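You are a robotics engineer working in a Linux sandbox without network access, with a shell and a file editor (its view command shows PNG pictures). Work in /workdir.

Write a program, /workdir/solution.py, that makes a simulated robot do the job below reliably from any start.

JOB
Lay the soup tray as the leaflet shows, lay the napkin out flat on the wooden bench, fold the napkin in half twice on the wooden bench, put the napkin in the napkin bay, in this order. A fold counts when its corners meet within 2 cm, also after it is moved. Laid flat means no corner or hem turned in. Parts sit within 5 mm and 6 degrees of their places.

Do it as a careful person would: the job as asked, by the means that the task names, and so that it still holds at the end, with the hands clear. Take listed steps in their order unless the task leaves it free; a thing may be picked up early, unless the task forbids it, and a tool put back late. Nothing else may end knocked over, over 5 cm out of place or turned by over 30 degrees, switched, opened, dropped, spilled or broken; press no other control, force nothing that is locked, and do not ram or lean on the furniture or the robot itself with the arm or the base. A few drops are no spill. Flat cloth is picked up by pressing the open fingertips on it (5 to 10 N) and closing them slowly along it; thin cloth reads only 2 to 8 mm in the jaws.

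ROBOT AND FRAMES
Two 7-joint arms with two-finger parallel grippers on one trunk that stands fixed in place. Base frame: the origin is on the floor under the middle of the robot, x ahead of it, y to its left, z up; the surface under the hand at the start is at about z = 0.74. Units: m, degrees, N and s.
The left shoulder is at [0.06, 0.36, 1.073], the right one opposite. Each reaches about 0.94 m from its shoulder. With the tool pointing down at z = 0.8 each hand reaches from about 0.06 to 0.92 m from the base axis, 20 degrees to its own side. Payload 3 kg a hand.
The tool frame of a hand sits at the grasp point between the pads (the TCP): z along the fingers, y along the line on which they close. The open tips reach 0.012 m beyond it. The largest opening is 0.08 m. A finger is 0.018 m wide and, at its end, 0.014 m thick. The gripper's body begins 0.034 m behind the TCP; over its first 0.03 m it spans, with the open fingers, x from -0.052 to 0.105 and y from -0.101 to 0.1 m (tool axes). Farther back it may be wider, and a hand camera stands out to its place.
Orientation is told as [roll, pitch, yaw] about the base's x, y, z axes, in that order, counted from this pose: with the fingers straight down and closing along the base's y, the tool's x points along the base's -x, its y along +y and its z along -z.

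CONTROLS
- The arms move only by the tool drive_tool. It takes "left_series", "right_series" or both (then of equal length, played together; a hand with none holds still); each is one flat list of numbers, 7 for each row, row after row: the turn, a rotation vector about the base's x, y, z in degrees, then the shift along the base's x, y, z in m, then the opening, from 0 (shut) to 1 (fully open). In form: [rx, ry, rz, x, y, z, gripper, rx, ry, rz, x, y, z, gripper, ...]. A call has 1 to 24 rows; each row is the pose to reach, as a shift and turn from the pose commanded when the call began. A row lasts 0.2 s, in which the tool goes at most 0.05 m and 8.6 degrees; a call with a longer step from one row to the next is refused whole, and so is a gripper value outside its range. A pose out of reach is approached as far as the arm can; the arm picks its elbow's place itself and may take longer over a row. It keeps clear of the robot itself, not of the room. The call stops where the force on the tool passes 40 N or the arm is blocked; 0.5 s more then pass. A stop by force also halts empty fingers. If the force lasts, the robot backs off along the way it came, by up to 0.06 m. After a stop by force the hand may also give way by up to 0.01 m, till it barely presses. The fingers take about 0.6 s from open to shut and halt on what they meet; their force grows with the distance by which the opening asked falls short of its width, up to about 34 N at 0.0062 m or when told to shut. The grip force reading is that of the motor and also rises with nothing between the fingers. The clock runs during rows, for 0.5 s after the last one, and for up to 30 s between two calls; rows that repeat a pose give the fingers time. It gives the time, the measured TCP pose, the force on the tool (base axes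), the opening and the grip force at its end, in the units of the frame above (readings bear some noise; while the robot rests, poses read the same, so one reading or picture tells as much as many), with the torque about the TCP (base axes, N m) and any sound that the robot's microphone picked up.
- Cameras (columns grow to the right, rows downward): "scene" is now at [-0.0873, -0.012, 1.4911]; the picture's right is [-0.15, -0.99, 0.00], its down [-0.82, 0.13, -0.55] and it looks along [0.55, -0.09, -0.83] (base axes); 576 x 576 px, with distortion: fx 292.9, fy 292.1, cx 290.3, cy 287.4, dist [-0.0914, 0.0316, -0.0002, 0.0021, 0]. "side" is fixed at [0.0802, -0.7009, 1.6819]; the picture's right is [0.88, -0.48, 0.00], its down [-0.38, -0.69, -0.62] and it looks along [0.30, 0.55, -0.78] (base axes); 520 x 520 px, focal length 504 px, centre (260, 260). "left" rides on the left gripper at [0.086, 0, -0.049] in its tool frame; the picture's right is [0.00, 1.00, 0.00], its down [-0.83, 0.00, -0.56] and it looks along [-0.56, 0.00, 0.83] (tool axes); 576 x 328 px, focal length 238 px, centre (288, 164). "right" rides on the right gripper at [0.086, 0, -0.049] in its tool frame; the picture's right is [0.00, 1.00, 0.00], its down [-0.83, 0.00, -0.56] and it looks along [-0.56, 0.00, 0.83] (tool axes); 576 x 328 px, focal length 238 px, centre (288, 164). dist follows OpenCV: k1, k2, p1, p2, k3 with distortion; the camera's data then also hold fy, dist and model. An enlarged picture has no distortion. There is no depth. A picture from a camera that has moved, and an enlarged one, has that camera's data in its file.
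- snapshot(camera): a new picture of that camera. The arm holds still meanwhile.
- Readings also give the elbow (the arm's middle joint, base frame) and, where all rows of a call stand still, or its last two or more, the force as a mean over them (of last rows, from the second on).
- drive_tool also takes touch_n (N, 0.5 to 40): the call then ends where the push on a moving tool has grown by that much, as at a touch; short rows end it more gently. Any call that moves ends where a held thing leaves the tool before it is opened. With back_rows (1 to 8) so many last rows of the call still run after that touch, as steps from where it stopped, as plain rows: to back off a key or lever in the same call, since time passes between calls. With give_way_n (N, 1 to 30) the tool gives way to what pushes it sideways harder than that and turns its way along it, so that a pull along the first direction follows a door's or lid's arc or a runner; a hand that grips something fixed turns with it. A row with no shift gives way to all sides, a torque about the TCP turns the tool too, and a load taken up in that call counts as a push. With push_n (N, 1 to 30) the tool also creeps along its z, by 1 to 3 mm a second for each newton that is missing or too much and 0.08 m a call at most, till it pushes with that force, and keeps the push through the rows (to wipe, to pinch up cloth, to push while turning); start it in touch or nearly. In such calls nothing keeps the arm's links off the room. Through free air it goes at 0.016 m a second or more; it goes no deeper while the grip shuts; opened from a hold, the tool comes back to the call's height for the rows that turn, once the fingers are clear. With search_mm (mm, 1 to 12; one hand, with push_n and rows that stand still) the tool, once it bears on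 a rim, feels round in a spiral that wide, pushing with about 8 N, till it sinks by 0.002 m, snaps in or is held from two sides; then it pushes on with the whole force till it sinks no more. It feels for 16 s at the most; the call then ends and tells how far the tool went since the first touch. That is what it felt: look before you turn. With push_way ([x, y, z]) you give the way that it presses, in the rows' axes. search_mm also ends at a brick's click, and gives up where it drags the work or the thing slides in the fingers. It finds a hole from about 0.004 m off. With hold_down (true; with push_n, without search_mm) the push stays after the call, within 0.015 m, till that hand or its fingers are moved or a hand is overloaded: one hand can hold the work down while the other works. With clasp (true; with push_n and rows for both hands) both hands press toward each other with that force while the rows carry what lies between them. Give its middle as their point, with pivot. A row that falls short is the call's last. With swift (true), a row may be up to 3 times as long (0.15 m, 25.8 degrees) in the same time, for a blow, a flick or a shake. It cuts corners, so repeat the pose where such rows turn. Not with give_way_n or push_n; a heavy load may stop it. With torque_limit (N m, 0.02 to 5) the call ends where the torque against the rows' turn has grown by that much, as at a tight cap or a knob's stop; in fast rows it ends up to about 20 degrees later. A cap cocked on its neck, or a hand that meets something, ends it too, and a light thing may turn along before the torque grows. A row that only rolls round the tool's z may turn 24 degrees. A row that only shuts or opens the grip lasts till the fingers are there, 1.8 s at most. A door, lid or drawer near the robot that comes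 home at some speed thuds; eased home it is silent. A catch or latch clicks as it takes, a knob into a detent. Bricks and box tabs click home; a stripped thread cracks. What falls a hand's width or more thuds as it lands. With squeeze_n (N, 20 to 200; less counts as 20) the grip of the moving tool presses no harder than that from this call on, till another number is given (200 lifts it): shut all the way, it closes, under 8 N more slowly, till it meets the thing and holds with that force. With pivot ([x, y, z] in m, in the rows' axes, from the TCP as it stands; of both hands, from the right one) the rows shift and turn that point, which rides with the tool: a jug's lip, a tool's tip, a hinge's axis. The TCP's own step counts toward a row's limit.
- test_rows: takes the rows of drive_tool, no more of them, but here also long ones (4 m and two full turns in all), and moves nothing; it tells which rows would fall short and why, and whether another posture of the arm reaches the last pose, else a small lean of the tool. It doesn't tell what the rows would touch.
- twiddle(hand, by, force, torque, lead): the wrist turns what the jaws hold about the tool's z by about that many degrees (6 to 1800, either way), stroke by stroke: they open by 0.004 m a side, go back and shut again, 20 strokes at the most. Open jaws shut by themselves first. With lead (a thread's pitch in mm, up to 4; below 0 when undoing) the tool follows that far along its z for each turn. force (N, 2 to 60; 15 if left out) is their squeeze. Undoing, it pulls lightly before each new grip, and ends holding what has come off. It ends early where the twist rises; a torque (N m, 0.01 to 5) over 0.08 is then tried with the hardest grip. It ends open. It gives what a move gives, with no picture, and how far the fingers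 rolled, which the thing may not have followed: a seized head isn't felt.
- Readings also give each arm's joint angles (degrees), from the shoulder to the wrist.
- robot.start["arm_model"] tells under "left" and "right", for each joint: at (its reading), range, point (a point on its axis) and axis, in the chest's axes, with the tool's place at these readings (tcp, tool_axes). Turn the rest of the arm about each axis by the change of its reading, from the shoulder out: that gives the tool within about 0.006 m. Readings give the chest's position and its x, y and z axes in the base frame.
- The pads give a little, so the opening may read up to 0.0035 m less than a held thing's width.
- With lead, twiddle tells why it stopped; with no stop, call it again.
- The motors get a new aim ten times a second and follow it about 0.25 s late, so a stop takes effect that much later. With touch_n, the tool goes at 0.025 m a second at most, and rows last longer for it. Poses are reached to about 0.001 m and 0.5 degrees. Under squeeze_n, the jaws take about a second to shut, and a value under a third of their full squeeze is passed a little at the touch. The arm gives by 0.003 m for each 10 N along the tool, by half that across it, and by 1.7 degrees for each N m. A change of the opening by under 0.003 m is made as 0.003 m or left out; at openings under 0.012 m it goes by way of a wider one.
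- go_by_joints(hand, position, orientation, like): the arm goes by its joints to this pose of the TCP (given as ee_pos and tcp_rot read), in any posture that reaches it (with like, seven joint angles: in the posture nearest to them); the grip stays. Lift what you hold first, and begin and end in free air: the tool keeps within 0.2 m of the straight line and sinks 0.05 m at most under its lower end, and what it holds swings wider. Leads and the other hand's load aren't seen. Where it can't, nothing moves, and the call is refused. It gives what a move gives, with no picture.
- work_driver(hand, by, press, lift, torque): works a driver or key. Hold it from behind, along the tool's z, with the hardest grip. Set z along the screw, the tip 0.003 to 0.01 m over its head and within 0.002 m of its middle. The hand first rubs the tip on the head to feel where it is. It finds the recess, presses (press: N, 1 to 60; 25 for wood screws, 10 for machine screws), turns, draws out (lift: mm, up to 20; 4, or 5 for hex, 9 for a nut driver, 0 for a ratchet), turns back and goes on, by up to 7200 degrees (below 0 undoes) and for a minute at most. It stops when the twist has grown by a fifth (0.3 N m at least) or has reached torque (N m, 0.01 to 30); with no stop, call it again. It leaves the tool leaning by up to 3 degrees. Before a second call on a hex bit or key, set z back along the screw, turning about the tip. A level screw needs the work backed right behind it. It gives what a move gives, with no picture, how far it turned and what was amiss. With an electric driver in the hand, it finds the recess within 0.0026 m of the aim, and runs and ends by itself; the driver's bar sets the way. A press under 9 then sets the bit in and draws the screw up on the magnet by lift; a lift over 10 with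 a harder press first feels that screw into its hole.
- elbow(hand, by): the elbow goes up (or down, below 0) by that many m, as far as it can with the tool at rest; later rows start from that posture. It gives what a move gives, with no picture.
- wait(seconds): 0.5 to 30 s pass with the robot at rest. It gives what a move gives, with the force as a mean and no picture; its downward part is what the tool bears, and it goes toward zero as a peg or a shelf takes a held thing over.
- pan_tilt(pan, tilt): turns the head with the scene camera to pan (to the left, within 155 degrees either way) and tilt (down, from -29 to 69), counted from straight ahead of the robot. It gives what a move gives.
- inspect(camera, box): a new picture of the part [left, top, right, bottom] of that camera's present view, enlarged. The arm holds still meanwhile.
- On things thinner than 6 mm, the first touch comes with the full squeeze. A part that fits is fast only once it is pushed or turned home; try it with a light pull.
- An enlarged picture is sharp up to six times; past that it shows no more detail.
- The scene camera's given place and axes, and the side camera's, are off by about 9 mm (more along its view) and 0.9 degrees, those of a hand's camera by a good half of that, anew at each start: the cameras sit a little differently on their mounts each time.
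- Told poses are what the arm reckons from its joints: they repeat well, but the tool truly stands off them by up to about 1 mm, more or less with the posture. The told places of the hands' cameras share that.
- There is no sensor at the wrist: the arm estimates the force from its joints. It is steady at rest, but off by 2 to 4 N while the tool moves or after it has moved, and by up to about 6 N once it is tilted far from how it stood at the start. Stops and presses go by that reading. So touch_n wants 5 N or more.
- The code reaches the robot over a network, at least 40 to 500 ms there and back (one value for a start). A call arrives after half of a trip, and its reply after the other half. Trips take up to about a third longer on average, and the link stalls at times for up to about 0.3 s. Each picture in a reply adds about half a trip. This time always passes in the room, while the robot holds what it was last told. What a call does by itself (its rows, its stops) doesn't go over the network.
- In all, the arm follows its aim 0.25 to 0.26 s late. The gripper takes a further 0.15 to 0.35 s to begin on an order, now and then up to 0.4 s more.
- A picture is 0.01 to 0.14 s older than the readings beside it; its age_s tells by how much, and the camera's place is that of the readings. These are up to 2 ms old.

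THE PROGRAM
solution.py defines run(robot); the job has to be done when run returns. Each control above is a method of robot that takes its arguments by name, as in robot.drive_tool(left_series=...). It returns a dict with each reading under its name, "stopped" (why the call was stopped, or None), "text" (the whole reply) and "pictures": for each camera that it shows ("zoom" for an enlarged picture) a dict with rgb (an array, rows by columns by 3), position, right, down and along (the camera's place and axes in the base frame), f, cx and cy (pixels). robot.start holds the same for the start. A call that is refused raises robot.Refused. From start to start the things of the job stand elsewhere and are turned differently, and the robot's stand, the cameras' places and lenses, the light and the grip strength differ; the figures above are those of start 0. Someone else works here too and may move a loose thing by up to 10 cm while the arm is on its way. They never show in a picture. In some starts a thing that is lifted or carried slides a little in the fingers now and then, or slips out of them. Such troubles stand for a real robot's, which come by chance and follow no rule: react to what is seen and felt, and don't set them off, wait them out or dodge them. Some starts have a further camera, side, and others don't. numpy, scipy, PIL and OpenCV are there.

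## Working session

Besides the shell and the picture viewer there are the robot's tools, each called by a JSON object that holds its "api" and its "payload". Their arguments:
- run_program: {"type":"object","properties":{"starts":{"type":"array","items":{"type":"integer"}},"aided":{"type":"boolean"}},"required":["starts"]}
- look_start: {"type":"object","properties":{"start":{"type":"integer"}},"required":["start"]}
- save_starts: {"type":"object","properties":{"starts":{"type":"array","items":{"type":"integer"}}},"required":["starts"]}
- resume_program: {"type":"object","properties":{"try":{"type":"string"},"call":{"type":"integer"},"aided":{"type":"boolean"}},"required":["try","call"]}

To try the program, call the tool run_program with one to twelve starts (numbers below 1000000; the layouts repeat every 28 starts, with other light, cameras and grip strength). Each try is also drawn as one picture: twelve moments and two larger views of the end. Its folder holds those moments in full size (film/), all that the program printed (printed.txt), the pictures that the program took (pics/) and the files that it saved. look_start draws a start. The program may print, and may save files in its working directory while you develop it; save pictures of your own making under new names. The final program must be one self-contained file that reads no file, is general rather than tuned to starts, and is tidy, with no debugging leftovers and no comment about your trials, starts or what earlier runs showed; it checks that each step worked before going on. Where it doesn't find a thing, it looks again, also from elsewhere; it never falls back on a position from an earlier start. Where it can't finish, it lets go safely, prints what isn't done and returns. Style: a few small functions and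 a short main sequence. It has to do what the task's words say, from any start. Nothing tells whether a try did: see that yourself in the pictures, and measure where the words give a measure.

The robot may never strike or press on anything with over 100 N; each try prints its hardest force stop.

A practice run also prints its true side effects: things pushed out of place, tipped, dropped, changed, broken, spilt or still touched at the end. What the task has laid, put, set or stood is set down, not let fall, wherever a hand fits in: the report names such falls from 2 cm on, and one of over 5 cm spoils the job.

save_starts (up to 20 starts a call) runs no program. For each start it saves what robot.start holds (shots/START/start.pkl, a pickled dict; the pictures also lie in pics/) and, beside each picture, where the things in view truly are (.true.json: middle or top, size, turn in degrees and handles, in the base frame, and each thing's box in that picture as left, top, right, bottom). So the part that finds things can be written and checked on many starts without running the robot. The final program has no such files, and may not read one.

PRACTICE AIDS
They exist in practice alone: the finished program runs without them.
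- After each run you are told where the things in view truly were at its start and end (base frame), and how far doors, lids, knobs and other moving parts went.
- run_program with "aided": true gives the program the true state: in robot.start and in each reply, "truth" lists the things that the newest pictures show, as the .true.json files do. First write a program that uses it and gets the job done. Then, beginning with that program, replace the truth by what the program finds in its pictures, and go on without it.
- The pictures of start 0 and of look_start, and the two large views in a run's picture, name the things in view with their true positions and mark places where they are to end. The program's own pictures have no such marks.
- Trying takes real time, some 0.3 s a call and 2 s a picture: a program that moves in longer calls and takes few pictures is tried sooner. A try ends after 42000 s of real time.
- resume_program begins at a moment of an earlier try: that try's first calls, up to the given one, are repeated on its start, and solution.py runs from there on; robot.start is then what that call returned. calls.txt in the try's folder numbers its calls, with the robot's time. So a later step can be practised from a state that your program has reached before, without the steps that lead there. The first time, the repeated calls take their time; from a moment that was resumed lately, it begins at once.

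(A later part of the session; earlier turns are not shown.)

```bash
cd /workdir && cat part/50_bench.py part/60_laying.py
```

```text
# ---------------------------------------------------------------- the bench and what stands on it

CELL, CORNER, CELLS = 0.002, np.array([-0.1, -1.0]), (650, 950)
MARGINS = (0.004, 0.007, 0.011, 0.018)
COUNTS = {"lid": 1, "bowl": 1, "tumbler": 1, "stand": 1, "coaster": 1, "shaker": 1, "dish": 3}
WARE, REST = (0.48, -0.47), {"left": np.array([0.42, 0.56, 1.02]), "right": np.array([0.42, -0.56, 1.02])}


def cells(points):
    index = np.clip(np.rint((np.asarray(points)[..., :2] - CORNER) / CELL).astype(int), 0, np.subtract(CELLS, 1))
    return index[..., 0], index[..., 1]


def disc(radius):
    reach = int(radius / CELL + 0.5)
    return np.uint8(np.hypot(*np.mgrid[-reach:reach + 1, -reach:reach + 1]) <= radius / CELL + 0.3)


def tray_points(tray):
    tops = [box((x0, y0, height), (x1, y1, height), 0.003) for x0, y0, x1, y1, height in WALLS]
    points = np.vstack([*tops, box((-0.16, -0.145, 0), (0.16, 0.145, 0), 0.005), TRAY_EDGES[:, [0, 1, 4]]])
    return np.c_[on_tray(tray, points), FLOOR + points[:, 2]]


def leaflet_body(leaflet):
    """The leaflet's sloping face and the prop behind it."""
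    across, up, _ = box((-0.21, 0, 0), (0.21, 0.4, 0), 0.005).T
    points = leaflet_points(leaflet[None], across, up)[0]
    return np.c_[points[:, :2], np.minimum(points[:, 2], BENCH + 0.267)]


def moved_with(piece, before, after):
    """The piece after the tray under it has gone from one pose to the other."""
    return piece.within(at(before, 0), turn(UP, before[2])).moved(at(after, 0), turn(UP, after[2]))


class Relief:
    """The height of what stands on the bench, cell by cell, grown sideways by each of the margins."""

    def __init__(self, ground_heights, points):
        heights = ground_heights.copy()
        np.maximum.at(heights, cells(points), points[:, 2])
        self.grown = np.array([cv2.dilate(heights, disc(margin)) for margin in MARGINS])

    def rise(self, points):
        """For each margin, how far the points would have to rise to be clear."""
        return (self.grown[(slice(None), *cells(points))] - points[:, 2]).max(1)

    def crowding(self, points):
        return np.dot(self.rise(points) > -0.001, (20, 3, 1, 0.3))


class Bench:
    """Where everything was last seen, and the moves that keep clear of it. held is the piece in the right tool's frame."""

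    def __init__(self, arms):
        self.arms, self.tray, self.leaflet, self.held, self.front, self.left = arms, None, None, None, None, None
        self.pieces, self.vacated = [], []
        self.heights = np.full(CELLS, BENCH, np.float32)
        for shoulder in SHOULDER.values():
            cv2.circle(self.heights, tuple(int(k) for k in cells(shoulder)[::-1]), int(0.11 / CELL), 1.15, -1)

    def relief(self, without=None):
        points = [np.zeros((0, 3))] + [piece.skin() for piece in self.pieces if piece is not without]
        points += [] if self.tray is None else [tray_points(self.tray)]
        points += [] if self.leaflet is None else [leaflet_body(self.leaflet)]
        return Relief(self.heights, np.vstack(points))

    def room(self, xy):
        """Whether a piece can stand here, as far as the bench's edges, the leaflet and the clutter go."""
        ahead, across = in_tray(self.leaflet, xy)
        on_bench = xy[0] > self.front + 0.012 and xy[1] < self.left - 0.012
        return on_bench and self.heights[cells(xy)] < BENCH + 0.02 and not (-0.005 < ahead < 0.25 and abs(across) < 0.21)

    def is_on_tray(self, xy):
        return np.all(abs(in_tray(self.tray, xy)) < [0.16, 0.145])

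    def levels(self, xy):
        """The heights of what a piece may stand on here."""
        return (FLOOR,) if self.is_on_tray(xy) else (BENCH, BENCH + 0.01)

    def route(self, hand, position, rotation):
        """Poses that lead up, across at the lowest safe height, and down to this pose."""
        relief, start = self.relief(), self.arms.pose(hand)
        solid = np.vstack([hand_points(self.arms.width(hand))] + ([self.held.skin()] if self.held and hand == "right" else []))
        yaws = [yaw_and_lean(hand, *pose)[0] for pose in (start, (position, rotation))]
        count = int(max(np.linalg.norm(position - start[0]) / 0.04, abs(yaws[1] - yaws[0]) / 6.5)) + 2
        straight = between(hand, start, (position, rotation), np.linspace(0, 1, count))
        level, way = BENCH, straight
        for _ in range(2):
            rises = [(p[2], relief.rise(solid @ r.T + p)[-1] + 0.015) for p, r in way]
            level = max([level] + [z + rise for z, rise in rises if rise > 0])
            way = [eased(hand, at(p, max(p[2], level)), r) for p, r in straight]
        return way[int(start[0][2] > level):] + [(position, rotation)] * int(position[2] < level)

    def travel(self, hand, position, rotation, opening=None):
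        """Move over everything on the bench to this pose, or as near to it as the arm comes with ease."""
        for _ in range(3):
            way = self.route(hand, position, rotation)
            stopped = self.arms.go(*({hand: (*pose, opening if k else None)} for k, pose in enumerate(way, len(way) == 1)))
            if not stopped or "left the tool" in stopped:
                return
            here, turned = self.arms.pose(hand)
            self.arms.go({hand: eased(hand, at(here, max(here[2], BENCH + 0.22)), turned)})
            self.arms.repose(hand, *eased(hand, at(position, max(position[2], BENCH + 0.24)), rotation))
        raise Unfinished(f"the {hand} arm cannot get to {np.round(position, 2)}")

    def rest(self, hand):
        self.travel(hand, REST[hand], tool(0), FULLY_OPEN)

    def look(self, hand):
        return self.arms.look(hand).without([self.held.moved(*self.arms.pose("right"))] if self.held else [])

    def view(self, hand, xy, span, yaw, slant, z=BENCH):
        """A picture of this place from so far away, or from as near to that as the arm gets."""
        target = at(xy, z)
        position, rotation = viewpoint(target, span, yaw, slant)
        leans = [turn(np.cross(UP, target - SHOULDER[hand]), lean) for lean in sorted(range(-30, 31, 2), key=abs)]
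        pose = min(((target + lean @ (position - target), lean @ rotation) for lean in leans), key=lambda pose: max(stretch(hand, *pose), 0.74))
        with contextlib.suppress(Unfinished):
            self.travel(hand, *pose, None if self.held else FULLY_OPEN)
        return self.look(hand)

    def set_tray(self, tray):
        """Take this for the tray's pose; what stands on it has gone along."""
        self.pieces = [moved_with(p, self.tray, tray) if self.is_on_tray(p.middle) else p for p in self.pieces]
        self.tray = tray

    def find_tray(self, hand):
        """Find the tray, and by it this camera's true place on its mount and the colour of the bench's wood."""
        arms, side = self.arms, 1 if hand == "right" else -1
        for xy in ((0.45, -0.05), (0.45, -0.25), (0.45, 0.1), (0.38, -0.1)):
            overview = self.view(hand, xy, 0.48, 0, 0)
            tray, _, quality = fit_tray(search_tray(overview), [overview])
            note("tray searched", tray, quality)  # DEV
            if quality > 0.3:
                self.set_tray(tray)
                yaw = heading(at(tray, 0) - SHOULDER[hand])
                views = [overview] + [self.view(hand, tray, span, yaw + side * a, slant) for span, a, slant in ((0.34, 60, 15), (0.26, -90, 20))]
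                views = [view.without(self.pieces) for view in views]
                tray, mount, quality = fit_tray(tray, views, arms.mount[hand], (0.014, 0.01, 0.006, 0.003, 0.002))
                note_tray("tray", tray, quality, mount)  # DEV
                if quality > 0.5:
                    self.set_tray(tray)
                    arms.mount[hand], arms.wood[hand] = mount, arms.wood[hand] + wood_tint(overview, tray)
                    return
        raise Unfinished("the tray was not found")

    def find_edges(self):
        """Where the bench ends in front and on the left: lines that two views agree on, with no bright wood beyond."""
        corner, step, rises = np.array([0.18, self.tray[1] + 0.26]), np.repeat([-1.0, 1.0], 4), []
        for middle in ((0.25, 0.1), (0.32, 0.18)):
            view = self.view("left", corner + middle, 0.45, 0, 0)
            wood = ground(view, ramp(view.tint.sum(2), -0.2, 0) * ramp(view.light, -1.4, -0.4), BENCH, corner, (170, 260), CELL)
            rises.append([np.correlate(np.median(wood[:110, :130], axis=1), step), np.correlate(np.median(wood[90:], axis=0), -step)])
        self.front, self.left = corner + CELL * np.array([np.minimum(*rise).argmax() + 4 for rise in zip(*rises)])
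        note("edges", self.front, self.left)  # DEV

    def follow_tray(self, hand, view):
        """Bring the tray's pose up to date by this view, or seek the tray anew if it has been moved."""
        tray, _, quality = fit_tray(self.tray, [view.without(self.pieces)], reaches=(0.005, 0.002, 0.001), slack=(0.002, 0.002, 0.3))
        note_tray("local", tray, quality)  # DEV
        if quality > 0.45:
            self.set_tray(tray)
        else:
            self.find_tray(hand)

    def find_leaflet(self):
        self.leaflet = search_leaflet([self.view("right", (0.72, y), 0.5, yaw, 42) for y, yaw in ((-0.02, 0), (-0.2, 0))])
        note_leaflet(self.leaflet)  # DEV

    def note_clutter(self, views):
        """Enter the tableware's board and the cloth that lies about, both more yellow than the bench."""
        for yellow, z, top in ((0.14, 0.01, 0.01), (0.44, 0.03, 0.06)):
            seen = [ground(view, view.free, BENCH + z, CORNER, CELLS, CELL) for view in views]
            shown = [ground(view, view.free & (view.tint[..., 1] > yellow), BENCH + z, CORNER, CELLS, CELL) for view in views]
            patch = cv2.morphologyEx(np.uint8(sum(shown) > 0.6 * sum(seen)), cv2.MORPH_OPEN, disc(0.012))
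            self.heights = np.maximum(self.heights, BENCH + top * patch.astype(np.float32))

    def missing(self):
        return {kind: count - have for kind, count in COUNTS.items() if (have := sum(p.kind == kind for p in self.pieces)) < count}

    def find_pieces(self, near):
        """Look round this place, then over the rest of the bench, till every piece is found."""
        places = [(near, 0.42, 0), (near, 0.32, 35), (WARE, 0.42, 20), (self.tray, 0.42, 0), ((0.6, -0.55), 0.42, 0),
                  ((0.4, -0.65), 0.42, 0), ((0.45, 0.1), 0.42, 35)]
        for xy, span, yaw in places:
            if not self.missing():
                return
            views = [self.view("right", xy, span, yaw + a, slant) for a, slant in ((90, 25), (0, 0), (-70, 25))]
            self.note_clutter(views)
            for kind, count in self.missing().items():
                self.pieces += search_pieces(kind, count, views, self, xy, 1.6 * span)
        if self.missing():
            raise Unfinished("not found: " + ", ".join(self.missing()))

    def beside(self, piece):
        """The pieces but this one and those that it stands on or under."""
        return [other for other in self.pieces if distance(other.middle, piece.middle) > 0.02]

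    def seen_again(self, piece, view):
        """The piece as this view shows it, or None if it is no longer about there."""
        view = view.without(self.beside(piece))
        fit = fit_piece(piece, [view], SLIDING, (0.005, 0.003, 0.002))
        fit.colour = coloured_share(fit, [view])
        note_piece("again", fit, piece)  # DEV
        return fit if convincing(fit, expected=True) and np.linalg.norm(fit.middle - piece.middle) < 0.012 else None

    def refresh(self, piece, view):
        """The piece as this view shows it. If that leaves doubt, it is measured or sought, and None is returned."""
        seen = self.seen_again(piece, view)
        if seen and (piece.measured or (convincing(seen) and distance(seen.middle, piece.middle) < 0.004 and piece.tilt() < 1)):
            self.pieces[self.pieces.index(piece)] = seen
            return seen
        return self.measure(piece)

    def check_pieces(self, view, pieces):
        """Seek again those of these pieces that this view should show where they were, and does not."""
        self.seek([piece for piece in pieces
                   if view.without(self.beside(piece)).sees(piece.skin()).mean() > 0.7 and not self.seen_again(piece, view)])

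    def measure(self, piece):
        """Fit the piece anew from three sides, or else seek it."""
        yaw = heading(piece.middle - SHOULDER["right"]) + 30
        views = [self.view("right", piece.middle, 0.24, yaw + a, 25, piece.middle[2]).without(self.beside(piece)) for a in (80, 0, -80)]
        fit = best_fit(piece.kind, piece.middle, [piece.lowest()], views)
        note_piece("measured", fit, piece)  # DEV
        if convincing(fit, expected=distance(fit.middle, piece.middle) < 0.006):
            self.pieces[self.pieces.index(piece)], fit.measured = fit, True
        else:
            self.seek([piece])

    def seek(self, gone):
        self.pieces = [piece for piece in self.pieces if piece not in gone]
        if gone:
            self.find_pieces(gone[0].middle)


# ---------------------------------------------------------------- laying the tray

# The width of what the pads hold of each piece, and where they may hold it: how high above the foot, how far off the axis.
WIDTHS = {"coaster": 0.058, "stand": 0.007, "bowl": 0.007, "lid": 0.026, "dish": 0.051, "shaker": 0.034, "tumbler": 0.055}
HOLDS = {"coaster": [(0.0135, 0), (0.016, 0)], "stand": [(0.021, 0.0415), (0.021, -0.0415)], "bowl": [(0.053, 0.048), (0.053, -0.048)],
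         "lid": [(0.036, 0)], "dish": [(0.028, 0)], "shaker": [(0.030, 0), (0.020, 0)], "tumbler": [(0.055, 0), (0.040, 0)]}
BOWL_WALL_SLOPE = 5
# The leaflet's steps: the piece, the ring that it goes in or over, and the height of its foot above the tray's floor.
LAYING = [("coaster", "coaster", 0), ("stand", "stand", 0), ("bowl", "stand", 0.0045), ("lid", "stand", 0.0605),
          ("dish", "dish 1", 0), ("dish", "dish 2", 0), ("dish", "dish 3", 0), ("shaker", "shaker", 0), ("tumbler", "coaster", 0.010)]


def place_of(bench, step):
    """The piece as it is to stand: over its ring, drawn a little towards what it stands on."""
    kind, ring, height = step
    middle = on_tray(bench.tray, RINGS[ring])
    below = [p.middle[:2] for p in bench.pieces if p.kind != kind and p.lowest() < FLOOR + height and distance(p.middle, middle) < 0.005]
    return Piece(kind, at(np.mean([middle] + below[-1:], axis=0), FLOOR + height + SHAPES[kind].height / 2))


def is_in_place(piece, place):
    return piece.kind == place.kind and np.linalg.norm(piece.middle - place.middle) < 0.004 and piece.tilt() < 4.5


def grip_pose(piece, hold, lean, spin):
    """The tool's pose with its pads on the piece, turned by spin round its axis and by lean round the closing line."""
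    height, offset = hold
    level = piece.axes @ tool(spin)
    rotation = level @ turn([1, 0, 0], np.sign(offset) * BOWL_WALL_SLOPE * (piece.kind == "bowl")) @ turn([0, 1, 0], lean)
    return piece.level(height) + offset * level[:, 1] - 0.005 * rotation[:, 2], rotation


def best_spin(relief, piece, hold, lean, play):
    """The cost, pose and opening of the best way round to hold the piece like this."""
    best = (np.inf, None, None)
    for spin in range(0, 360, 6):
        position, rotation = grip_pose(piece, hold, lean, spin)
        slope, steep = abs(angle(rotation[:, 1], UP) - 90), angle(rotation[:, 2], -UP)
        if slope < 20 and steep < 52:
            effort = max(strain("right", position + height * UP, rotation) for height in (0, 0.02))
            for gap in play:
                opening = min(WIDTHS[piece.kind] + gap, FULLY_OPEN)
                cost = relief.crowding(hand_points(opening) @ rotation.T + position) + (play[0] - gap) / 0.008
                cost += 2 * effort ** 2 + 20 * (effort > 1) + slope / 8 + (steep / 30) ** 2
                cost += abs(np.subtract(*yaw_and_lean("right", position, rotation)[:2])) / 300
                best = min(best, (cost, (position, rotation), opening), key=lambda option: option[0])
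    return best


def plan_move(bench, piece, places, leans):
    """The cheapest way to take the piece to one of these (cost, place): cost, grip, opening, place and last pose."""
    relief, holds, best = bench.relief(without=piece), HOLDS[piece.kind], (40,)
    grips = [(*best_spin(relief, piece, hold, lean, (0.018, 0.010)), hold, lean) for hold in holds for lean in leans]
    for cost, grip, opening, hold, lean in sorted(grips, key=lambda option: option[0]):
        cost += hold[0] != holds[0][0]
        for extra, place in places:
            if cost + extra < best[0]:
                more, pose, _ = best_spin(relief, place, hold, lean, (0.009,))
                best = min(best, (cost + extra + more, grip, opening, place, pose), key=lambda plan: plan[0])
    return best


def spare_places(bench, piece):
    """Free places, each with its cost, where the piece can be stood up, stood up all but a little, or laid down anew."""
    relief, places = bench.relief(without=piece), []
    for spot in [*bench.vacated, at(on_tray(bench.tray, BAY), FLOOR)]:
        axes = [(0, UP)] + [(tip / 6, turn(at(towards(a), 0), tip) @ UP) for tip in (8, 16) for a in range(0, 360, 45)]
        axes += [(13, turn(UP, a) @ piece.axis) for a in range(0, 360, 45) if distance(piece.middle, spot) > 0.05]
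        for cost, axis in axes:
            place = Piece(piece.kind, spot, axis)
            place = Piece(piece.kind, spot + (spot[2] - place.lowest()) * UP, axis)
            if relief.rise(place.skin() + 0.005 * UP)[2] < 0:
                places.append((cost, place))
    return sorted(places, key=lambda option: option[0])


def choose_move(bench, piece, place):
    plan = plan_move(bench, piece, [(0, place)], range(-36, 37, 6) if piece.tilt() > 30 else (0, -12, 12, -24, 24))
    if plan[0] > 12:
        plan = min(plan, plan_move(bench, piece, spare_places(bench, piece), range(-132, 133, 12)), key=lambda plan: plan[0])
    note("plan", piece.kind, plan[0], plan[1:] and (plan[1][0], yaw_and_lean("right", *plan[1]), plan[2], plan[3].middle, plan[3].tilt(), yaw_and_lean("right", *plan[4])))  # DEV
    if plan[0] > 24:
        raise Unfinished(f"there is no room to take hold of the {piece.kind}")
    return plan[1:]


def close_view(bench, piece, rotation):
    """Look at the piece from close by, with the hand turned as for the grip."""
    yaw = yaw_and_lean("right", piece.middle, rotation)[0]
    span = 0.13 + piece.shape.radius
    poses = [viewpoint(piece.middle, span, yaw, slant) for slant in (25, 15, 35, 5, 45)]
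    relief = bench.relief()
    pose = min(poses, key=lambda pose: max(stretch("right", *pose), 0.75) + relief.crowding(hand_points(FULLY_OPEN) @ pose[1].T + pose[0]))
    lift = max(0, relief.rise(hand_points(FULLY_OPEN) @ pose[1].T + pose[0])[-1] + 0.016)
    bench.travel("right", pose[0] + lift * UP, pose[1], FULLY_OPEN)
    return bench.arms.look("right")


def descend(arms, hand, position, rotation, beyond=0.0):
    """Go gently down to this pose, or till something is touched. Returns how far above it the tool stopped."""
    arms.go({hand: (position - beyond * UP, rotation)}, step=0.002 if beyond else 0.005, touch_n=7)
    return arms.pose(hand)[0][2] - position[2]


def has_hold(arms, kind):
    return abs(arms.width("right") - WIDTHS[kind] + 0.001) < min(0.006, 0.6 * WIDTHS[kind])


def let_go(arms, opening):
    """Open the fingers and draw them up clear of the piece."""
    position, rotation = arms.pose("right")
    arms.go({"right": (position, rotation, opening)}, rows=2, hold=2)
    arms.go({"right": (position + 0.025 * unit(UP - (UP @ rotation[:, 1]) * rotation[:, 1]), rotation)}, step=0.015)


def pick(bench, piece, grip, opening):
    """Take hold of the piece, and tell whether that worked."""
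    arms, (position, rotation) = bench.arms, grip
    way_in = unit(UP - (UP @ rotation[:, 1]) * rotation[:, 1])
    depth = (piece.skin() @ way_in).max() - position @ way_in + 0.02
    bench.travel("right", *eased("right", position + (depth + 0.015) * way_in, rotation), opening)
    arms.go({"right": (position + 0.02 * way_in, rotation, opening)}, step=0.02, touch_n=8)
    if not arms.is_at("right", position + 0.02 * way_in, rotation) or descend(arms, "right", position, rotation) > 0.005:
        let_go(arms, opening)
        return False
    held = piece.within(position + rotation @ ((arms.pose("right")[0] - position) @ rotation * [1, 0, 1]), rotation)
    arms.go({"right": (None, None, WIDTHS[piece.kind] + 0.004)})
    arms.shut(["right"])
    note("gripped", piece.kind, arms.width("right"), arms.state["right_grip_force"])  # DEV
    if not has_hold(arms, piece.kind):
        let_go(arms, opening)
        return False
    bench.pieces.remove(piece)
    bench.held = held
    if piece.kind == "lid" and piece.tilt() < 1 and not bench.is_on_tray(piece.middle):
        bench.vacated.append(piece.level(0))
    return True


def pose_for(held, place, rotation):
    """The tool's pose, turned about like this, that has the held piece in this place."""
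    rotation = swing(rotation @ held.axis, place.axis) @ rotation
    return place.middle - rotation @ held.middle, rotation


def put(bench, place, rotation):
    """Carry the held piece to its place, by the tray as seen on arrival, and set it down.

    Returns the piece as it should stand now, or None if it was lost, and whether it went all the way down.
    """
    arms, held, goes_on_tray = bench.arms, bench.held, bench.is_on_tray(place.middle)
    for _ in range(3):
        position, rotation = pose_for(held, place, rotation)
        bench.travel("right", *eased("right", position + 0.06 * UP, rotation))
        before = bench.tray
        if goes_on_tray and has_hold(arms, held.kind):
            bench.follow_tray("right", bench.look("right"))
            place = moved_with(place, before, bench.tray)
        if not has_hold(arms, held.kind):
            bench.held = None
            return None, False
        if distance(before, bench.tray) < 0.01:
            break
    position, rotation = pose_for(held, place, rotation)
    arms.go({"right": (position + 0.025 * UP, rotation)}, step=0.02, hold=1, touch_n=8)
    short = descend(arms, "right", position, rotation, 0.004)
    note("set down", held.kind, short, arms.pose("right")[0] - position)  # DEV
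    bench.held, lost = None, not has_hold(arms, held.kind)
    let_go(arms, min(WIDTHS[held.kind] + 0.009, FULLY_OPEN))
    if 1 < place.tilt() < 30:
        return Piece(place.kind, at(place.level(0), place.lowest() + place.shape.height / 2)), False
    return place, abs(short) < 0.0025 and place.tilt() < 1 and not lost


def move_piece(bench, piece, place):
    """One try at taking the piece to its place. Afterwards the bench knows where it is."""
    grip, *_ = choose_move(bench, piece, place)
    piece = bench.refresh(piece, close_view(bench, piece, grip[1]))
    if not piece:
        return
    grip, opening, target, (_, rotation) = choose_move(bench, piece, place)
    if not pick(bench, piece, grip, opening):
        return bench.measure(piece)
    placed, seated = put(bench, target, rotation)
    if not placed:
        return bench.find_pieces((bench.arms.pose("right")[0] + piece.middle) / 2)
    bench.pieces.append(placed)
    seen = seated and bench.seen_again(placed, close_view(bench, placed, rotation))
    if seen and distance(seen.middle, placed.middle) < 0.003:
        bench.pieces[-1] = seen
    else:
        bench.measure(placed)


def lay_piece(bench, step):
    """One step of the leaflet, tried till the piece is seen in its place."""
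    def nearest():
        earlier = [place_of(bench, other) for other in LAYING[:LAYING.index(step)] if other[0] == step[0]]
        loose = [p for p in bench.pieces if p.kind == step[0] and all(distance(p.middle, q.middle) > 0.015 for q in earlier)]
        return min(loose, key=lambda piece: distance(piece.middle, place_of(bench, step).middle))

    for tries in itertools.count():
        if is_in_place(nearest(), place_of(bench, step)):
            return
        if tries == 10:
            raise Unfinished(f"the {step[0]} could not be put in its place")
        bench.check_pieces(bench.view("right", nearest().middle, 0.33, 20, 5), [p for p in bench.pieces if not bench.is_on_tray(p.middle)])
        move_piece(bench, nearest(), place_of(bench, step))


def check_tray(bench):
    """Look over the laid tray, and lay again what no longer stands in its place."""
    view = bench.view("right", bench.tray, 0.36, heading(at(bench.tray, 0) - SHOULDER["right"]), 10)
    bench.follow_tray("right", view)
    for piece in [piece for piece in bench.pieces if piece.kind in ("lid", "dish", "shaker", "tumbler")]:
        seen = bench.seen_again(piece, view)
        if piece in bench.pieces and not (seen and distance(seen.middle, piece.middle) < 0.004):
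            bench.measure(piece)
    for step in LAYING:
        lay_piece(bench, step)


def lay_tray(bench):
    for step in LAYING:
        lay_piece(bench, step)
    check_tray(bench)
```

```bash
cd /workdir && cat part/20_views.py && cat dev/hooks.py && cat dev/cloth_run.py | cut -c1-220 | head -40 && cat tools/ed.py
```

```text
# ---------------------------------------------------------------- pictures

class View:
    """A picture and its camera; mount is the camera's offset (turn, shift) in its own axes.

    tint holds log(red / green) and log(green / blue) less those of the bench's wood, light the log brightness.
    """

    def __init__(self, picture, mount=np.zeros(6), wood=(0.22, 0.35)):
        self.picture = picture
        self.rgb = picture["rgb"].astype(np.float32)
        self.smooth = cv2.GaussianBlur(self.rgb, (0, 0), 0.7)
        self.told = Rot.from_matrix([picture[k] for k in ("right", "down", "along")]).as_matrix()
        self.free = np.ones(self.rgb.shape[:2], np.uint8)
        logs = np.log(cv2.GaussianBlur(self.rgb, (0, 0), 1.0) + 6)
        self.tint = logs[..., :2] - logs[..., 1:] - wood
        self.light = logs.mean(2) - np.percentile(logs.mean(2), 70)
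        self.remount(mount)

    def remount(self, mount):
        self.eye = self.picture["position"] + mount[3:] @ self.told
        self.axes = Rot.from_rotvec(-mount[:3]).as_matrix() @ self.told

    def project(self, points):
        q = (points - self.eye) @ self.axes.T
        return q[..., :2] / np.maximum(q[..., 2:], 1e-3) * self.picture["f"] + [self.picture["cx"], self.picture["cy"]]

    def sample(self, image, pixels):
        """The image's values at these pixels, zero outside the picture."""
        flat = (pixels - 0.5).astype(np.float32).reshape(-1, pixels.shape[-2] if pixels.ndim > 2 else 1, 2)
        return cv2.remap(image, flat, None, cv2.INTER_LINEAR).reshape(pixels.shape[:-1] + image.shape[2:])

    def sees(self, points):
        return self.sample(self.free, self.project(points)) > 0

    def cover(self, points, grow=0):
        """The pixels within the points' hull, grown by so many pixels."""
        mask = np.zeros_like(self.free)
        points = points[(points - self.eye) @ self.axes[2] > 0.015]
        if len(points):
            hull = cv2.convexHull(np.int32(np.clip(self.project(points), -4000, 4000)))
            cv2.fillConvexPoly(mask, hull, 1)
            if grow:
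                cv2.polylines(mask, [hull], True, 1, 2 * grow)
        return mask

    def without(self, pieces):
        """The same view with these pieces masked out."""
        view = copy.copy(self)
        for piece in pieces:
            view.free = view.free & ~self.cover(piece.skin(), 2)
        return view

    def scale(self, points):
        """Pixels for each metre at these points."""
        return self.picture["f"] / np.maximum((points - self.eye) @ self.axes[2], 0.02)


class Edges:
    """Where a model's edges show in a view, sought along their normals within reach (m)."""

    def __init__(self, view, points, tangents, outward, reach, contrast):
        pixels = view.project(points)
        along = unit(view.project(points + 1e-4 * tangents) - pixels)
        normal = along[:, ::-1] * [1, -1]
        normal *= np.sign(((view.project(points + 1e-4 * outward) - pixels) * normal).sum(1) + 1e-12)[:, None]
        span = max(1.5, reach * np.median(view.scale(points)))
        steps = np.linspace(-span, span, 2 * int(min(3 * span, 24)) + 1)
        line = pixels[:, None] + steps[:, None] * normal[:, None]
        gap = max(0.8, span / 12) * normal[:, None]
        step = contrast(view.sample(view.smooth, line - gap), view.sample(view.smooth, line + gap))
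        best = np.clip((step * (1 - 0.4 * (steps / span) ** 2)).argmax(1), 1, len(steps) - 2)
        before, peak, after = (step[np.arange(len(best)), best + k] for k in (-1, 0, 1))
        summit = np.clip((after - before) / (2 * np.maximum(2 * peak - before - after, 1e-6)), -1, 1)
        self.view, self.normal = view, normal
        self.found = pixels + (steps[best] + summit * (steps[1] - steps[0]))[:, None] * normal
        self.shown = view.sample(view.free, line[:, [0, -1]]).all(1)
        self.weight = np.clip(peak, 0, 1) * self.shown

    def misses(self, points):
        """How far, in pixels, the points lie from the edges that were found."""
        return ((self.view.project(points) - self.found) * self.normal).sum(1)


def darker_inside(inner, outer):
    return (outer - inner).sum(-1) / 45


def much_darker_inside(inner, outer):
    return np.log((outer.sum(-1) + 25) / (inner.sum(-1) + 25)) / 0.3


def any_change(inner, outer):
    change = np.log((outer + 50) / (inner + 50))
    light = change.mean(-1, keepdims=True)
    return np.sqrt((light[..., 0] / 0.1) ** 2 + (((change - light) / 0.04) ** 2).sum(-1))


# ---- dev hooks
import time as _time, pickle as _pickle, os as _os
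np.set_printoptions(suppress=True, precision=4, linewidth=200)
_KIND={'straw bowl stand':'stand','clay soup bowl':'bowl','soup bowl lid':'lid','sauce dish':'dish','cork coaster':'coaster','red clay tumbler':'tumbler','salt shaker':'shaker'}
_D={'log':None,'truth':[],'n':0,'t0':_time.time(),'sim':0,'calls':0}
def _fmt(x):
    if isinstance(x,(float,np.floating)): return '%.4g'%x
    if isinstance(x,(tuple,list)): return '('+' '.join(_fmt(y) for y in x)+')'
    if isinstance(x,np.ndarray): return '['+' '.join(_fmt(y) for y in np.round(x.astype(float),4).ravel())+']'
    return str(x)
def note(*a):
    line=' '.join(_fmt(x) for x in a)
    if _os.environ.get('OFFLINE'):
        if _os.environ['OFFLINE']=='1': print(line)
        return
    if _D['log'] is None: _D['log']=open('log.txt','a')
    _D['log'].write(line+'\n'); _D['log'].flush()
def note_move(arms,path,origin,options):
    s=arms.state; _D['sim']=s['time_s']
    note('  go t=%.1f r=%d'%(s['time_s'],_time.time()-_D['t0']),s['stopped'] or '',options or '',*[(h[0],np.array(s[h+'_ee_pos']),np.array(s[h+'_tcp_rot']),'err',round(1000*np.linalg.norm(s[h+'_ee_pos']-origin[h][0]),1),np.array(s[h+'_contact_force']),s[h+'_gripper_width'],s[h+'_grip_force']) for h in path])
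def note_view(arms,hand,reply,view):
    _D['n']+=1; _D['truth']=reply.get('truth') or []
    note('  view',_D['n'],hand,np.array(arms.state[hand+'_joint angles']))
    pic=dict(view.picture); pic['rgb']=cv2.imencode('.png',pic['rgb'])[1]
    pic.update(tcp=arms.pose(hand),width=arms.width(hand),mount=arms.mount[hand],wood=arms.wood[hand],truth=_D['truth'],hand=hand)
    _pickle.dump(pic,open('view%03d.pkl'%_D['n'],'wb'))
def _true(piece):
    T=[t for t in _D['truth'] if _KIND.get(t['name'])==piece.kind]
    if not T: return ''
    t=min(T,key=lambda t:distance(t['centre'],piece.middle))
    return 'true err %s tilt %s'%(_fmt(((piece.middle-t['centre'])*1000).round(1)),t['tilt'])
def note_piece(tag,piece,before=None):
    note(' ',tag,piece.kind,piece.middle,'tilt %.1f m %.2f c %.2f'%(piece.tilt(),piece.match,getattr(piece,'colour',-1)),'' if before is None else ('moved',((piece.middle-before.middle)*1000).round(1)),_true(piece))
def note_tray(tag,tray,quality,mount=None):
    T=[t for t in _D['truth'] if t['name']=='soup tray']
    note(' ',tag,tray,'q %.2f'%quality,'' if mount is None else np.r_[np.degrees(mount[:3]),mount[3:]*1000].round(2),T and (T[0]['centre'],T[0]['yaw']))
def note_leaflet(L):
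    T=[t for t in _D['truth'] if 'leaflet' in t['name']]
    note('  leaflet',L,T and L-np.r_[T[0]['centre'][:2]-.0965*towards(T[0]['yaw']+90),T[0]['yaw']+90])
def note_held(arms,held,seen):
    s=seen.within(*arms.pose('right')); T=[t for t in _D['truth'] if _KIND.get(t['name'])==held.kind]
    p,R=arms.pose('right')
    tr=T and ((min((np.array(t['centre']) for t in T),key=lambda c:distance(c,seen.middle))-p)@R-held.middle)*1000
    note('  held',held.kind,'seen-model',((s.middle-held.middle)*1000).round(1),'turn %.1f m %.2f'%(angle(s.axis,held.axis),seen.match),'true-model',tr if len(T)==0 else tr.round(1))
def _nap():
    T=[t for t in _D['truth'] if t['name']=='napkin']
    if not T: return 'napkin unseen'
    K=np.array(T[0]['own_corners']); _D['K']=K
    d=[int(round(1000*np.linalg.norm(K[i]-K[j]))) for i,j in ((0,1),(1,2),(2,3),(3,0),(0,2),(1,3))]
    return 'NAP open %.2f top %.3f d %s K %s'%(T[0]['lies_open'],T[0]['top_z'],d,(K*1000).round().astype(int).tolist())
def note_sheet(sheet):
    note(' sheet v%d share %.3f whole %d'%(_D['n'],sheet.share,sheet.whole),sheet.middle,_nap())
def note_cloth(arms,tag):
    if not _D.get('watch'): return note(' ',tag,[arms.width(h) for h in HANDS])
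    r=arms.robot.snapshot(camera='scene'); _D['truth']=r.get('truth') or []
    note(' ',tag,[arms.width(h) for h in HANDS],_nap())
def _snap(arms,tag,cams):
    _D['k']=_D.get('k',0)+1
    for c in cams:
        r=arms.robot.snapshot(camera=c); cv2.imwrite('s%03d_%s_%s.jpg'%(_D['k'],tag.replace(' ','_'),c[0]),r['pictures'][c]['rgb'][...,::-1])
def _off(hold):
    K=_D['K']; out=[]
    for h,c in hold.corners().items():
        k=K[np.argsort(np.linalg.norm(K[:,:2]-c,axis=1))[:2]]
        out.append([(int(1000*(q[:2]-c)@towards(hold.way)),int(1000*(q[:2]-c)@towards(hold.line)),int(1000*(q[2]-BENCH))) for q in k if distance(q,c)<0.1])
    return out
def note_snap(arms,tag,end=None,cams=HANDS):
    if _D.get('watch') and tag in _D.get('snaps',()): _snap(arms,tag,cams)
    if tag in ('low','down') and tag not in _D.get('snaps',()): return
    note_cloth(arms,tag)
    if end is not None and 'K' in _D and _D.get('watch'): note('  OFF',_off(end))
def note_corners(hold,corners):
    _nap(); K=_D.get('K')
    note('  corners',*[None if c is None else ('moved',((c-e)*1000).round(0),'err',None if K is None else ((c-K[np.linalg.norm(K[:,:2]-c,axis=1).argmin(),:2])*1000).round(0)) for c,e in zip(corners,hold.corners().values())])
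def note_fold(n):
    note('STAGE',n,'t=%d'%_D['sim'],_nap())
def next_variant(end):
    if end.half>0.115: _D['v']=_D.get('v',0)+1
    KNOB.update(two=int(_D.get('v',0)%3>0))
    note('variant',KNOB['two'],0,end.half)
def note_strip(bench,end):
    if not _D.get('watch'): return
    arms=bench.arms
    arms.go({h:(at(arms.pose(h)[0],BENCH+0.06),) for h in HANDS})
    arms.go(end.wider(-0.025).astride(0.07),hold=1)
    for h in HANDS: bench.look(h)
    note('STRIPVIEWS',_D['n']-1,_D['n'],str(end),_nap())
def note_quarter(bench,corners):
    pass
def enough_lays():
    _D['flats']=_D.get('flats',0)+1; note('FLAT',_D['flats'])
    return _D['flats']>=_D.get('want',1) or _D['sim']>_D.get('limit',1e9)-130

def note_step(bench,name):
    note('STEP',name,'t=%d'%_D['sim'])
    if name.startswith('lay the tray'): _pickle.dump(dict(tray=bench.tray,leaflet=bench.leaflet,front=bench.front,left=bench.left,mount=bench.arms.mount,wood=bench.arms.wood),open('bench.pkl','wb'))
import re as _re
def start_no(robot):
    m=_re.search(r'start(\d+)',_os.getcwd())
    key=tuple(np.round(robot.start['left_ee_pos'],3))
    return int(m[1]) if m else _STARTS.get(key,0)
def setup(robot):
    _D['watch']=True
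    bench=Bench(Arms(robot))
    robot.pan_tilt(pan=22,tilt=52)
    bench.rest("right"); bench.find_tray("left"); bench.find_edges(); bench.rest("left")
    bench.find_tray("right"); bench.find_leaflet(); bench.travel("right",*STANDBY)
    for step in LAYING: bench.pieces.append(place_of(bench,step))
    _pickle.dump(dict(tray=bench.tray,leaflet=bench.leaflet,front=bench.front,left=bench.left,mount=bench.arms.mount,wood=bench.arms.wood),open('bench.pkl','wb'))
    return bench
def run(robot):
    global PLEAT,FOOT
    s=start_no(robot); note('start',s,_os.getcwd())
    _D['limit']=700; _D['snaps']=('in bay',)
    bench=setup(robot)
    try: serve_napkin(bench); note('DONE')
    except Unfinished as trouble: note('UNFINISHED',trouble)
    except Exception:
        import traceback; note('CRASH',traceback.format_exc())
_ORDER=[0,1,3,5,7,11,12,13,15,20,21,22]
_STARTS={(0.496, 0.175, 1.02): 0, (0.518, 0.177, 1.041): 1, (0.601, 0.231, 1.052): 2, (0.539, 0.196, 1.068): 3, (0.577, 0.224, 1.039): 4, (0.5, 0.152, 0.999): 5, (0.602, 0.341, 1.073): 6, (0.406, 0.056, 1.067): 7, (0.508
def sub(f,a,b):
    f='/workdir/part/'+f.replace('.py','')+'.py' if '/' not in f else f
    s=open(f).read(); assert s.count(a)==1,(f,a,s.count(a)); open(f,'w').write(s.replace(a,b))
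def swap(f,start,end,new):
    """replace from start up to (not including) end; end None = to the end of file"""
    f='/workdir/part/'+f.replace('.py','')+'.py' if '/' not in f else f
    s=open(f).read(); assert s.count(start)==1,(f,start,s.count(start)); i=s.index(start); j=len(s) if end is None else s.index(end,i+1)
    open(f,'w').write(s[:i]+new+s[j:])
```

```bash
cd /workdir && cat dev/t36.py dev/t37.py dev/plan2.py dev/plan3.py dev/lib.py dev/exp/e82.py dev/res.sh | cut -c1-230
```

```text
import re,glob,numpy as np,cv2
rows=[]
for f in sorted(glob.glob('/workdir/runs/0[678]*_start*/log.txt')):
    if int(f.split('/')[-2][:3])<68: continue
    L=open(f).read().splitlines()
    for i,l in enumerate(L):
        if l.startswith('  hang'):
            m=re.search(r'\(l \[(.*?)\] \[(.*?)\].*\(r \[(.*?)\] \[(.*?)\]',L[i-1])
            if not m: continue
            a,ar,b,br=[np.array(g.split(),float) for g in m.groups()]
            nxt=[x for x in L[i+1:i+8] if x.startswith('TROUBLE')]
            bad=nxt[0].split()[-1] if nxt and ('drawn' in nxt[0] or 'carried' in nxt[0]) else ''
            lost=min(map(float,re.search(r'hang \((.*?)\)',l)[1].split()))<0.0006
            if lost: continue
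            why=' '.join(re.findall(r'blocked \((.*?)\)',' '.join(L[i-2:i+6])))[:30]
            rows.append((a,b,br,bad,why,f.split('/')[-2]))
print(len(rows))
im=np.full((800,900,3),255,np.uint8); P=lambda p:(int(750-p[1]*1000),int(790-p[0]*1000))
cv2.circle(im,P((.06,.36)),8,(0,0,0),-1)
for r in (.2,.25,.3): cv2.circle(im,P((.06,.36)),int(r*1000),(200,200,200),1)
for a,b,br,bad,why,run in rows:
    if a[2]<1: continue
    if bad or why: print(run,a.round(2),b.round(2),br.round(0),bad,why)
    col=(0,0,255) if bad else (255,0,0) if why else (0,170,0)
    cv2.line(im,P(a),P(b),col,1); cv2.circle(im,P(b),3,col,-1)
cv2.imwrite('/workdir/view/a.png',im)
import re,glob,numpy as np
for f in sorted(glob.glob('/workdir/runs/083_start*/log.txt')):
    L=open(f).read().splitlines()
    for i,l in enumerate(L):
        if l.startswith('flat?'):
            s=[x for x in L[i-2:i] if x.startswith(' sheet')][-1]
            if 'NAP' not in s: continue
            K=np.array(eval(s.split(' K ')[1])); d=eval(re.search(r' d (\[.*?\])',s)[1])
            g=[np.array(x.split(),float) for x in re.findall(r'\[(.*?)\]',l)]
            share=float(l.split()[1]); rest=l.split(']')[-1].split()
            if share<0.97: continue
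            nxt=L[i+1].split()[0]
            print(f.split('/')[-2][9:],s.split()[1],'%.3f'%share,'sides',(g[0]*1000).round().astype(int),'gaps',(g[1]*1000).round().astype(int),'hems %.2f tuck %.2f notch %.1f'%(float(rest[0]),float(rest[1]),1000*float(rest[2])),'
exec(open('/workdir/dev/lib.py').read())
def true_bench(s):
    T={t['name']:t for t in truth(s)}
    b=Bench(None); tr,lf,be=T['soup tray'],T['tray leaflet'],T['wooden bench']
    b.tray=np.r_[tr['centre'][:2],tr['yaw']]; b.leaflet=np.r_[lf['centre'][:2]-.0965*towards(lf['yaw']+90),lf['yaw']+90]
    b.front=be['top'][0]-.40; b.left=be['top'][1]+.69
    for step in LAYING: b.pieces.append(place_of(b,step))
    return b
if __name__=='__main__':
  for s in map(int,sys.argv[1:]):
    os.environ['OFFLINE']='0'
    b=true_bench(s); t=time.time(); sq=survey(b); print('== %d front %.2f left %.2f tray'%(s,b.front,b.left),b.tray.round(2),len(sq),'%.1fs'%(time.time()-t))
    os.environ['OFFLINE']='1'
    os.environ['OFFLINE']='0'; out=[]
    _n=note
    def note(*a): out.append(a)
    for side in (-1,1):
        for half,c in ((.06,[]),(.08,[0]),(.08,[180]),(.14,[0,180])): plan_lay(b.relief(),sq,Hold((0,0),90,side,half),c)
    print('   ',*['%s,%s,L%s/%.1f'%(*[v[:4] for v in a[1][0][0][2:].replace(']','').split()[:3]],a[1][0][1]) for a in out]); out=[]
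    plan_kite(b); print('    kite',_fmt(out[0][1:]),'t %.1f'%(time.time()-t)); note=_n
import sys; A=sys.argv[1:]; sys.argv=sys.argv[:1]
exec(open('/workdir/dev/plan2.py').read())
for s in map(int,A):
    os.environ['OFFLINE']='0'; b=true_bench(s); sq=survey(b); out=[]; t=time.time()
    for side in (-1,1):
        e=plan_lay(b.relief(),sq,Hold((0,0),90,side,.14),[0,180]); c=e.middle-SIDE/2*towards(e.way)
        C=c+SIDE/2**.5*towards(e.way-45+np.arange(0,360,90)).T
        _n=note
        def note(*a): out.append(a)
        plan_fold(b,C,e); note=_n
        print(s,'lay',e,_fmt(out[-1][1:]),end=' | ')
    print('%.1fs'%(time.time()-t))
import sys,glob,time,pickle,os; sys.path.insert(0,'/workdir/tools')
os.environ.setdefault('OFFLINE','1')
from data import load,bgr
from mont import mont
from truth import truth
_src=''.join(open(f).read() for f in sorted(glob.glob('/workdir/part/*.py')))+open('/workdir/dev/hooks.py').read()
open('/tmp/_all.py','w').write(_src)
exec(compile(_src,'/tmp/_all.py','exec'))
DEV=_D
def dots(im,uv,col=(0,255,0),r=10):
    for u in np.clip(uv,-100,2000): cv2.circle(im,(int((u[0]-.5)*16),int((u[1]-.5)*16)),r,col,-1,cv2.LINE_AA,4)
KIND=_KIND
def rundir(run): return sorted(glob.glob('/workdir/runs/%s*'%run),key=len)[0]
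def getview(run,n):
    c=pickle.load(open('%s/view%03d.pkl'%(rundir(run),n),'rb')); c['rgb']=cv2.imdecode(c['rgb'],1)
    v=View(c,c['mount'],c['wood']); p,R=c['tcp']; DEV['truth']=c['truth']
    for f in fingers(c['width']): v.free&=~v.cover(f@R.T+p,7)
    return v
def run(robot):
    bench=resumed(robot); arms=bench.arms
    sheet=look_at_napkin(bench,(0.55,0.35)); K0=_D['K'].copy()
    hold,end=plan_fold(bench,sheet.corners(90),None)
    end=end.to(end.middle+[0.03,0],end.line)
    d=(K0[:,:2]-K0[:,:2].mean(0)); a=d@towards(hold.way); b=d@towards(hold.line)
    idx={(sa,sb):int(np.argmax(sa*a+sb*b)) for sa in(-1,1) for sb in(-1,1)}
    def off(tag):
        r=robot.snapshot(camera='scene'); _D['truth']=r['truth']; _nap(); K=_D['K']; back=towards(end.way+180); p=(arms.pose('left')[0]+arms.pose('right')[0])/2
        print('%-14s'%tag,' | '.join('U-L %3d lat %3d dz %3d Lx %3d'%(1000*(K[idx[-1,s]]-K[idx[1,s]])[:2]@back,1000*(K[idx[-1,s]]-K[idx[1,s]])[:2]@towards(end.line),1000*(K[idx[-1,s]]-K[idx[1,s]])[2],1000*(K[idx[1,s]]-p)[:2]@back)
    P=lambda back,z,tilt:end.poses(PLEAT+FOOT-back,z,tilt)
    hover(bench,hold.astride(0.045),GAPE); take(arms,hold,np.zeros(2))
    carry(arms,hold,end,PLEAT+FOOT-0.16,0.17); off('hang')
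    V={'A':[(0.145,0.13,0),(0.075,0.085,20),(0,0.035,38),(-0.02,0.035,38),(-0.05,0.035,38)],
       'B':[(0.14,0.135,20),(0.09,0.11,38),(0.02,0.06,38),(-0.01,0.035,38),(-0.04,0.035,38)],
       'C':[(0.15,0.12,0),(0.11,0.07,10),(0.06,0.035,25),(0.0,0.025,25),(-0.04,0.025,25)],
       'D':[(0.145,0.13,0),(0.075,0.085,20),(0,0.035,38),(-0.05,0.035,38)]}
    for name,way in V.items():
        for s in way:
            arms.go(P(*s),step=0.02,hold=1); off('%s %d %d %d'%(name,1000*s[0],1000*s[1],s[2]))
        if name!='D':
            arms.go(P(0.05,0.1,10),P(0.16,0.19,0),P(0.16,0.17,0),step=0.03,hold=3); off('hang')
    arms.go({h:(None,None,GAPE) for h in HANDS},rows=4,hold=2); off('open')
    arms.go({h:(p-0.03*r[:,2],) for h,(p,r) in P(*s).items()},step=0.012,hold=1); off('away')
    withdraw(bench); strip=look_at_napkin(bench,end.middle-SIDE/4*towards(end.way),0.3); off('strip'); print(sides_of(strip.corners(90)))
#!/bin/bash
# res.sh RUN exp.py : dev build for a resume, with the bench of that run
cd /workdir
python - "$1" <<'P' > /tmp/_bench.py
import sys,pickle,glob,numpy as np
d=pickle.load(open(sorted(glob.glob('/workdir/runs/%s*'%sys.argv[1]),key=len)[0]+'/bench.pkl','rb'))
print('from numpy import array, float32, float64\n_B=%r'%{k:(v if not isinstance(v,np.floating) else float(v)) for k,v in d.items()})
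print('''
def resumed(robot):
    _D['watch']=True
    bench=Bench(Arms(robot)); arms=bench.arms
    bench.tray,bench.leaflet,bench.front,bench.left,arms.mount,arms.wood=(_B[k] for k in ('tray','leaflet','front','left','mount','wood'))
    for h in HANDS: arms.opening[h]=arms.width(h) if arms.width(h)>.005 else 0.0
    for step in LAYING: bench.pieces.append(place_of(bench,step))
    return bench
''')
P
python build.py /tmp/_bench.py "${@:2}"
```

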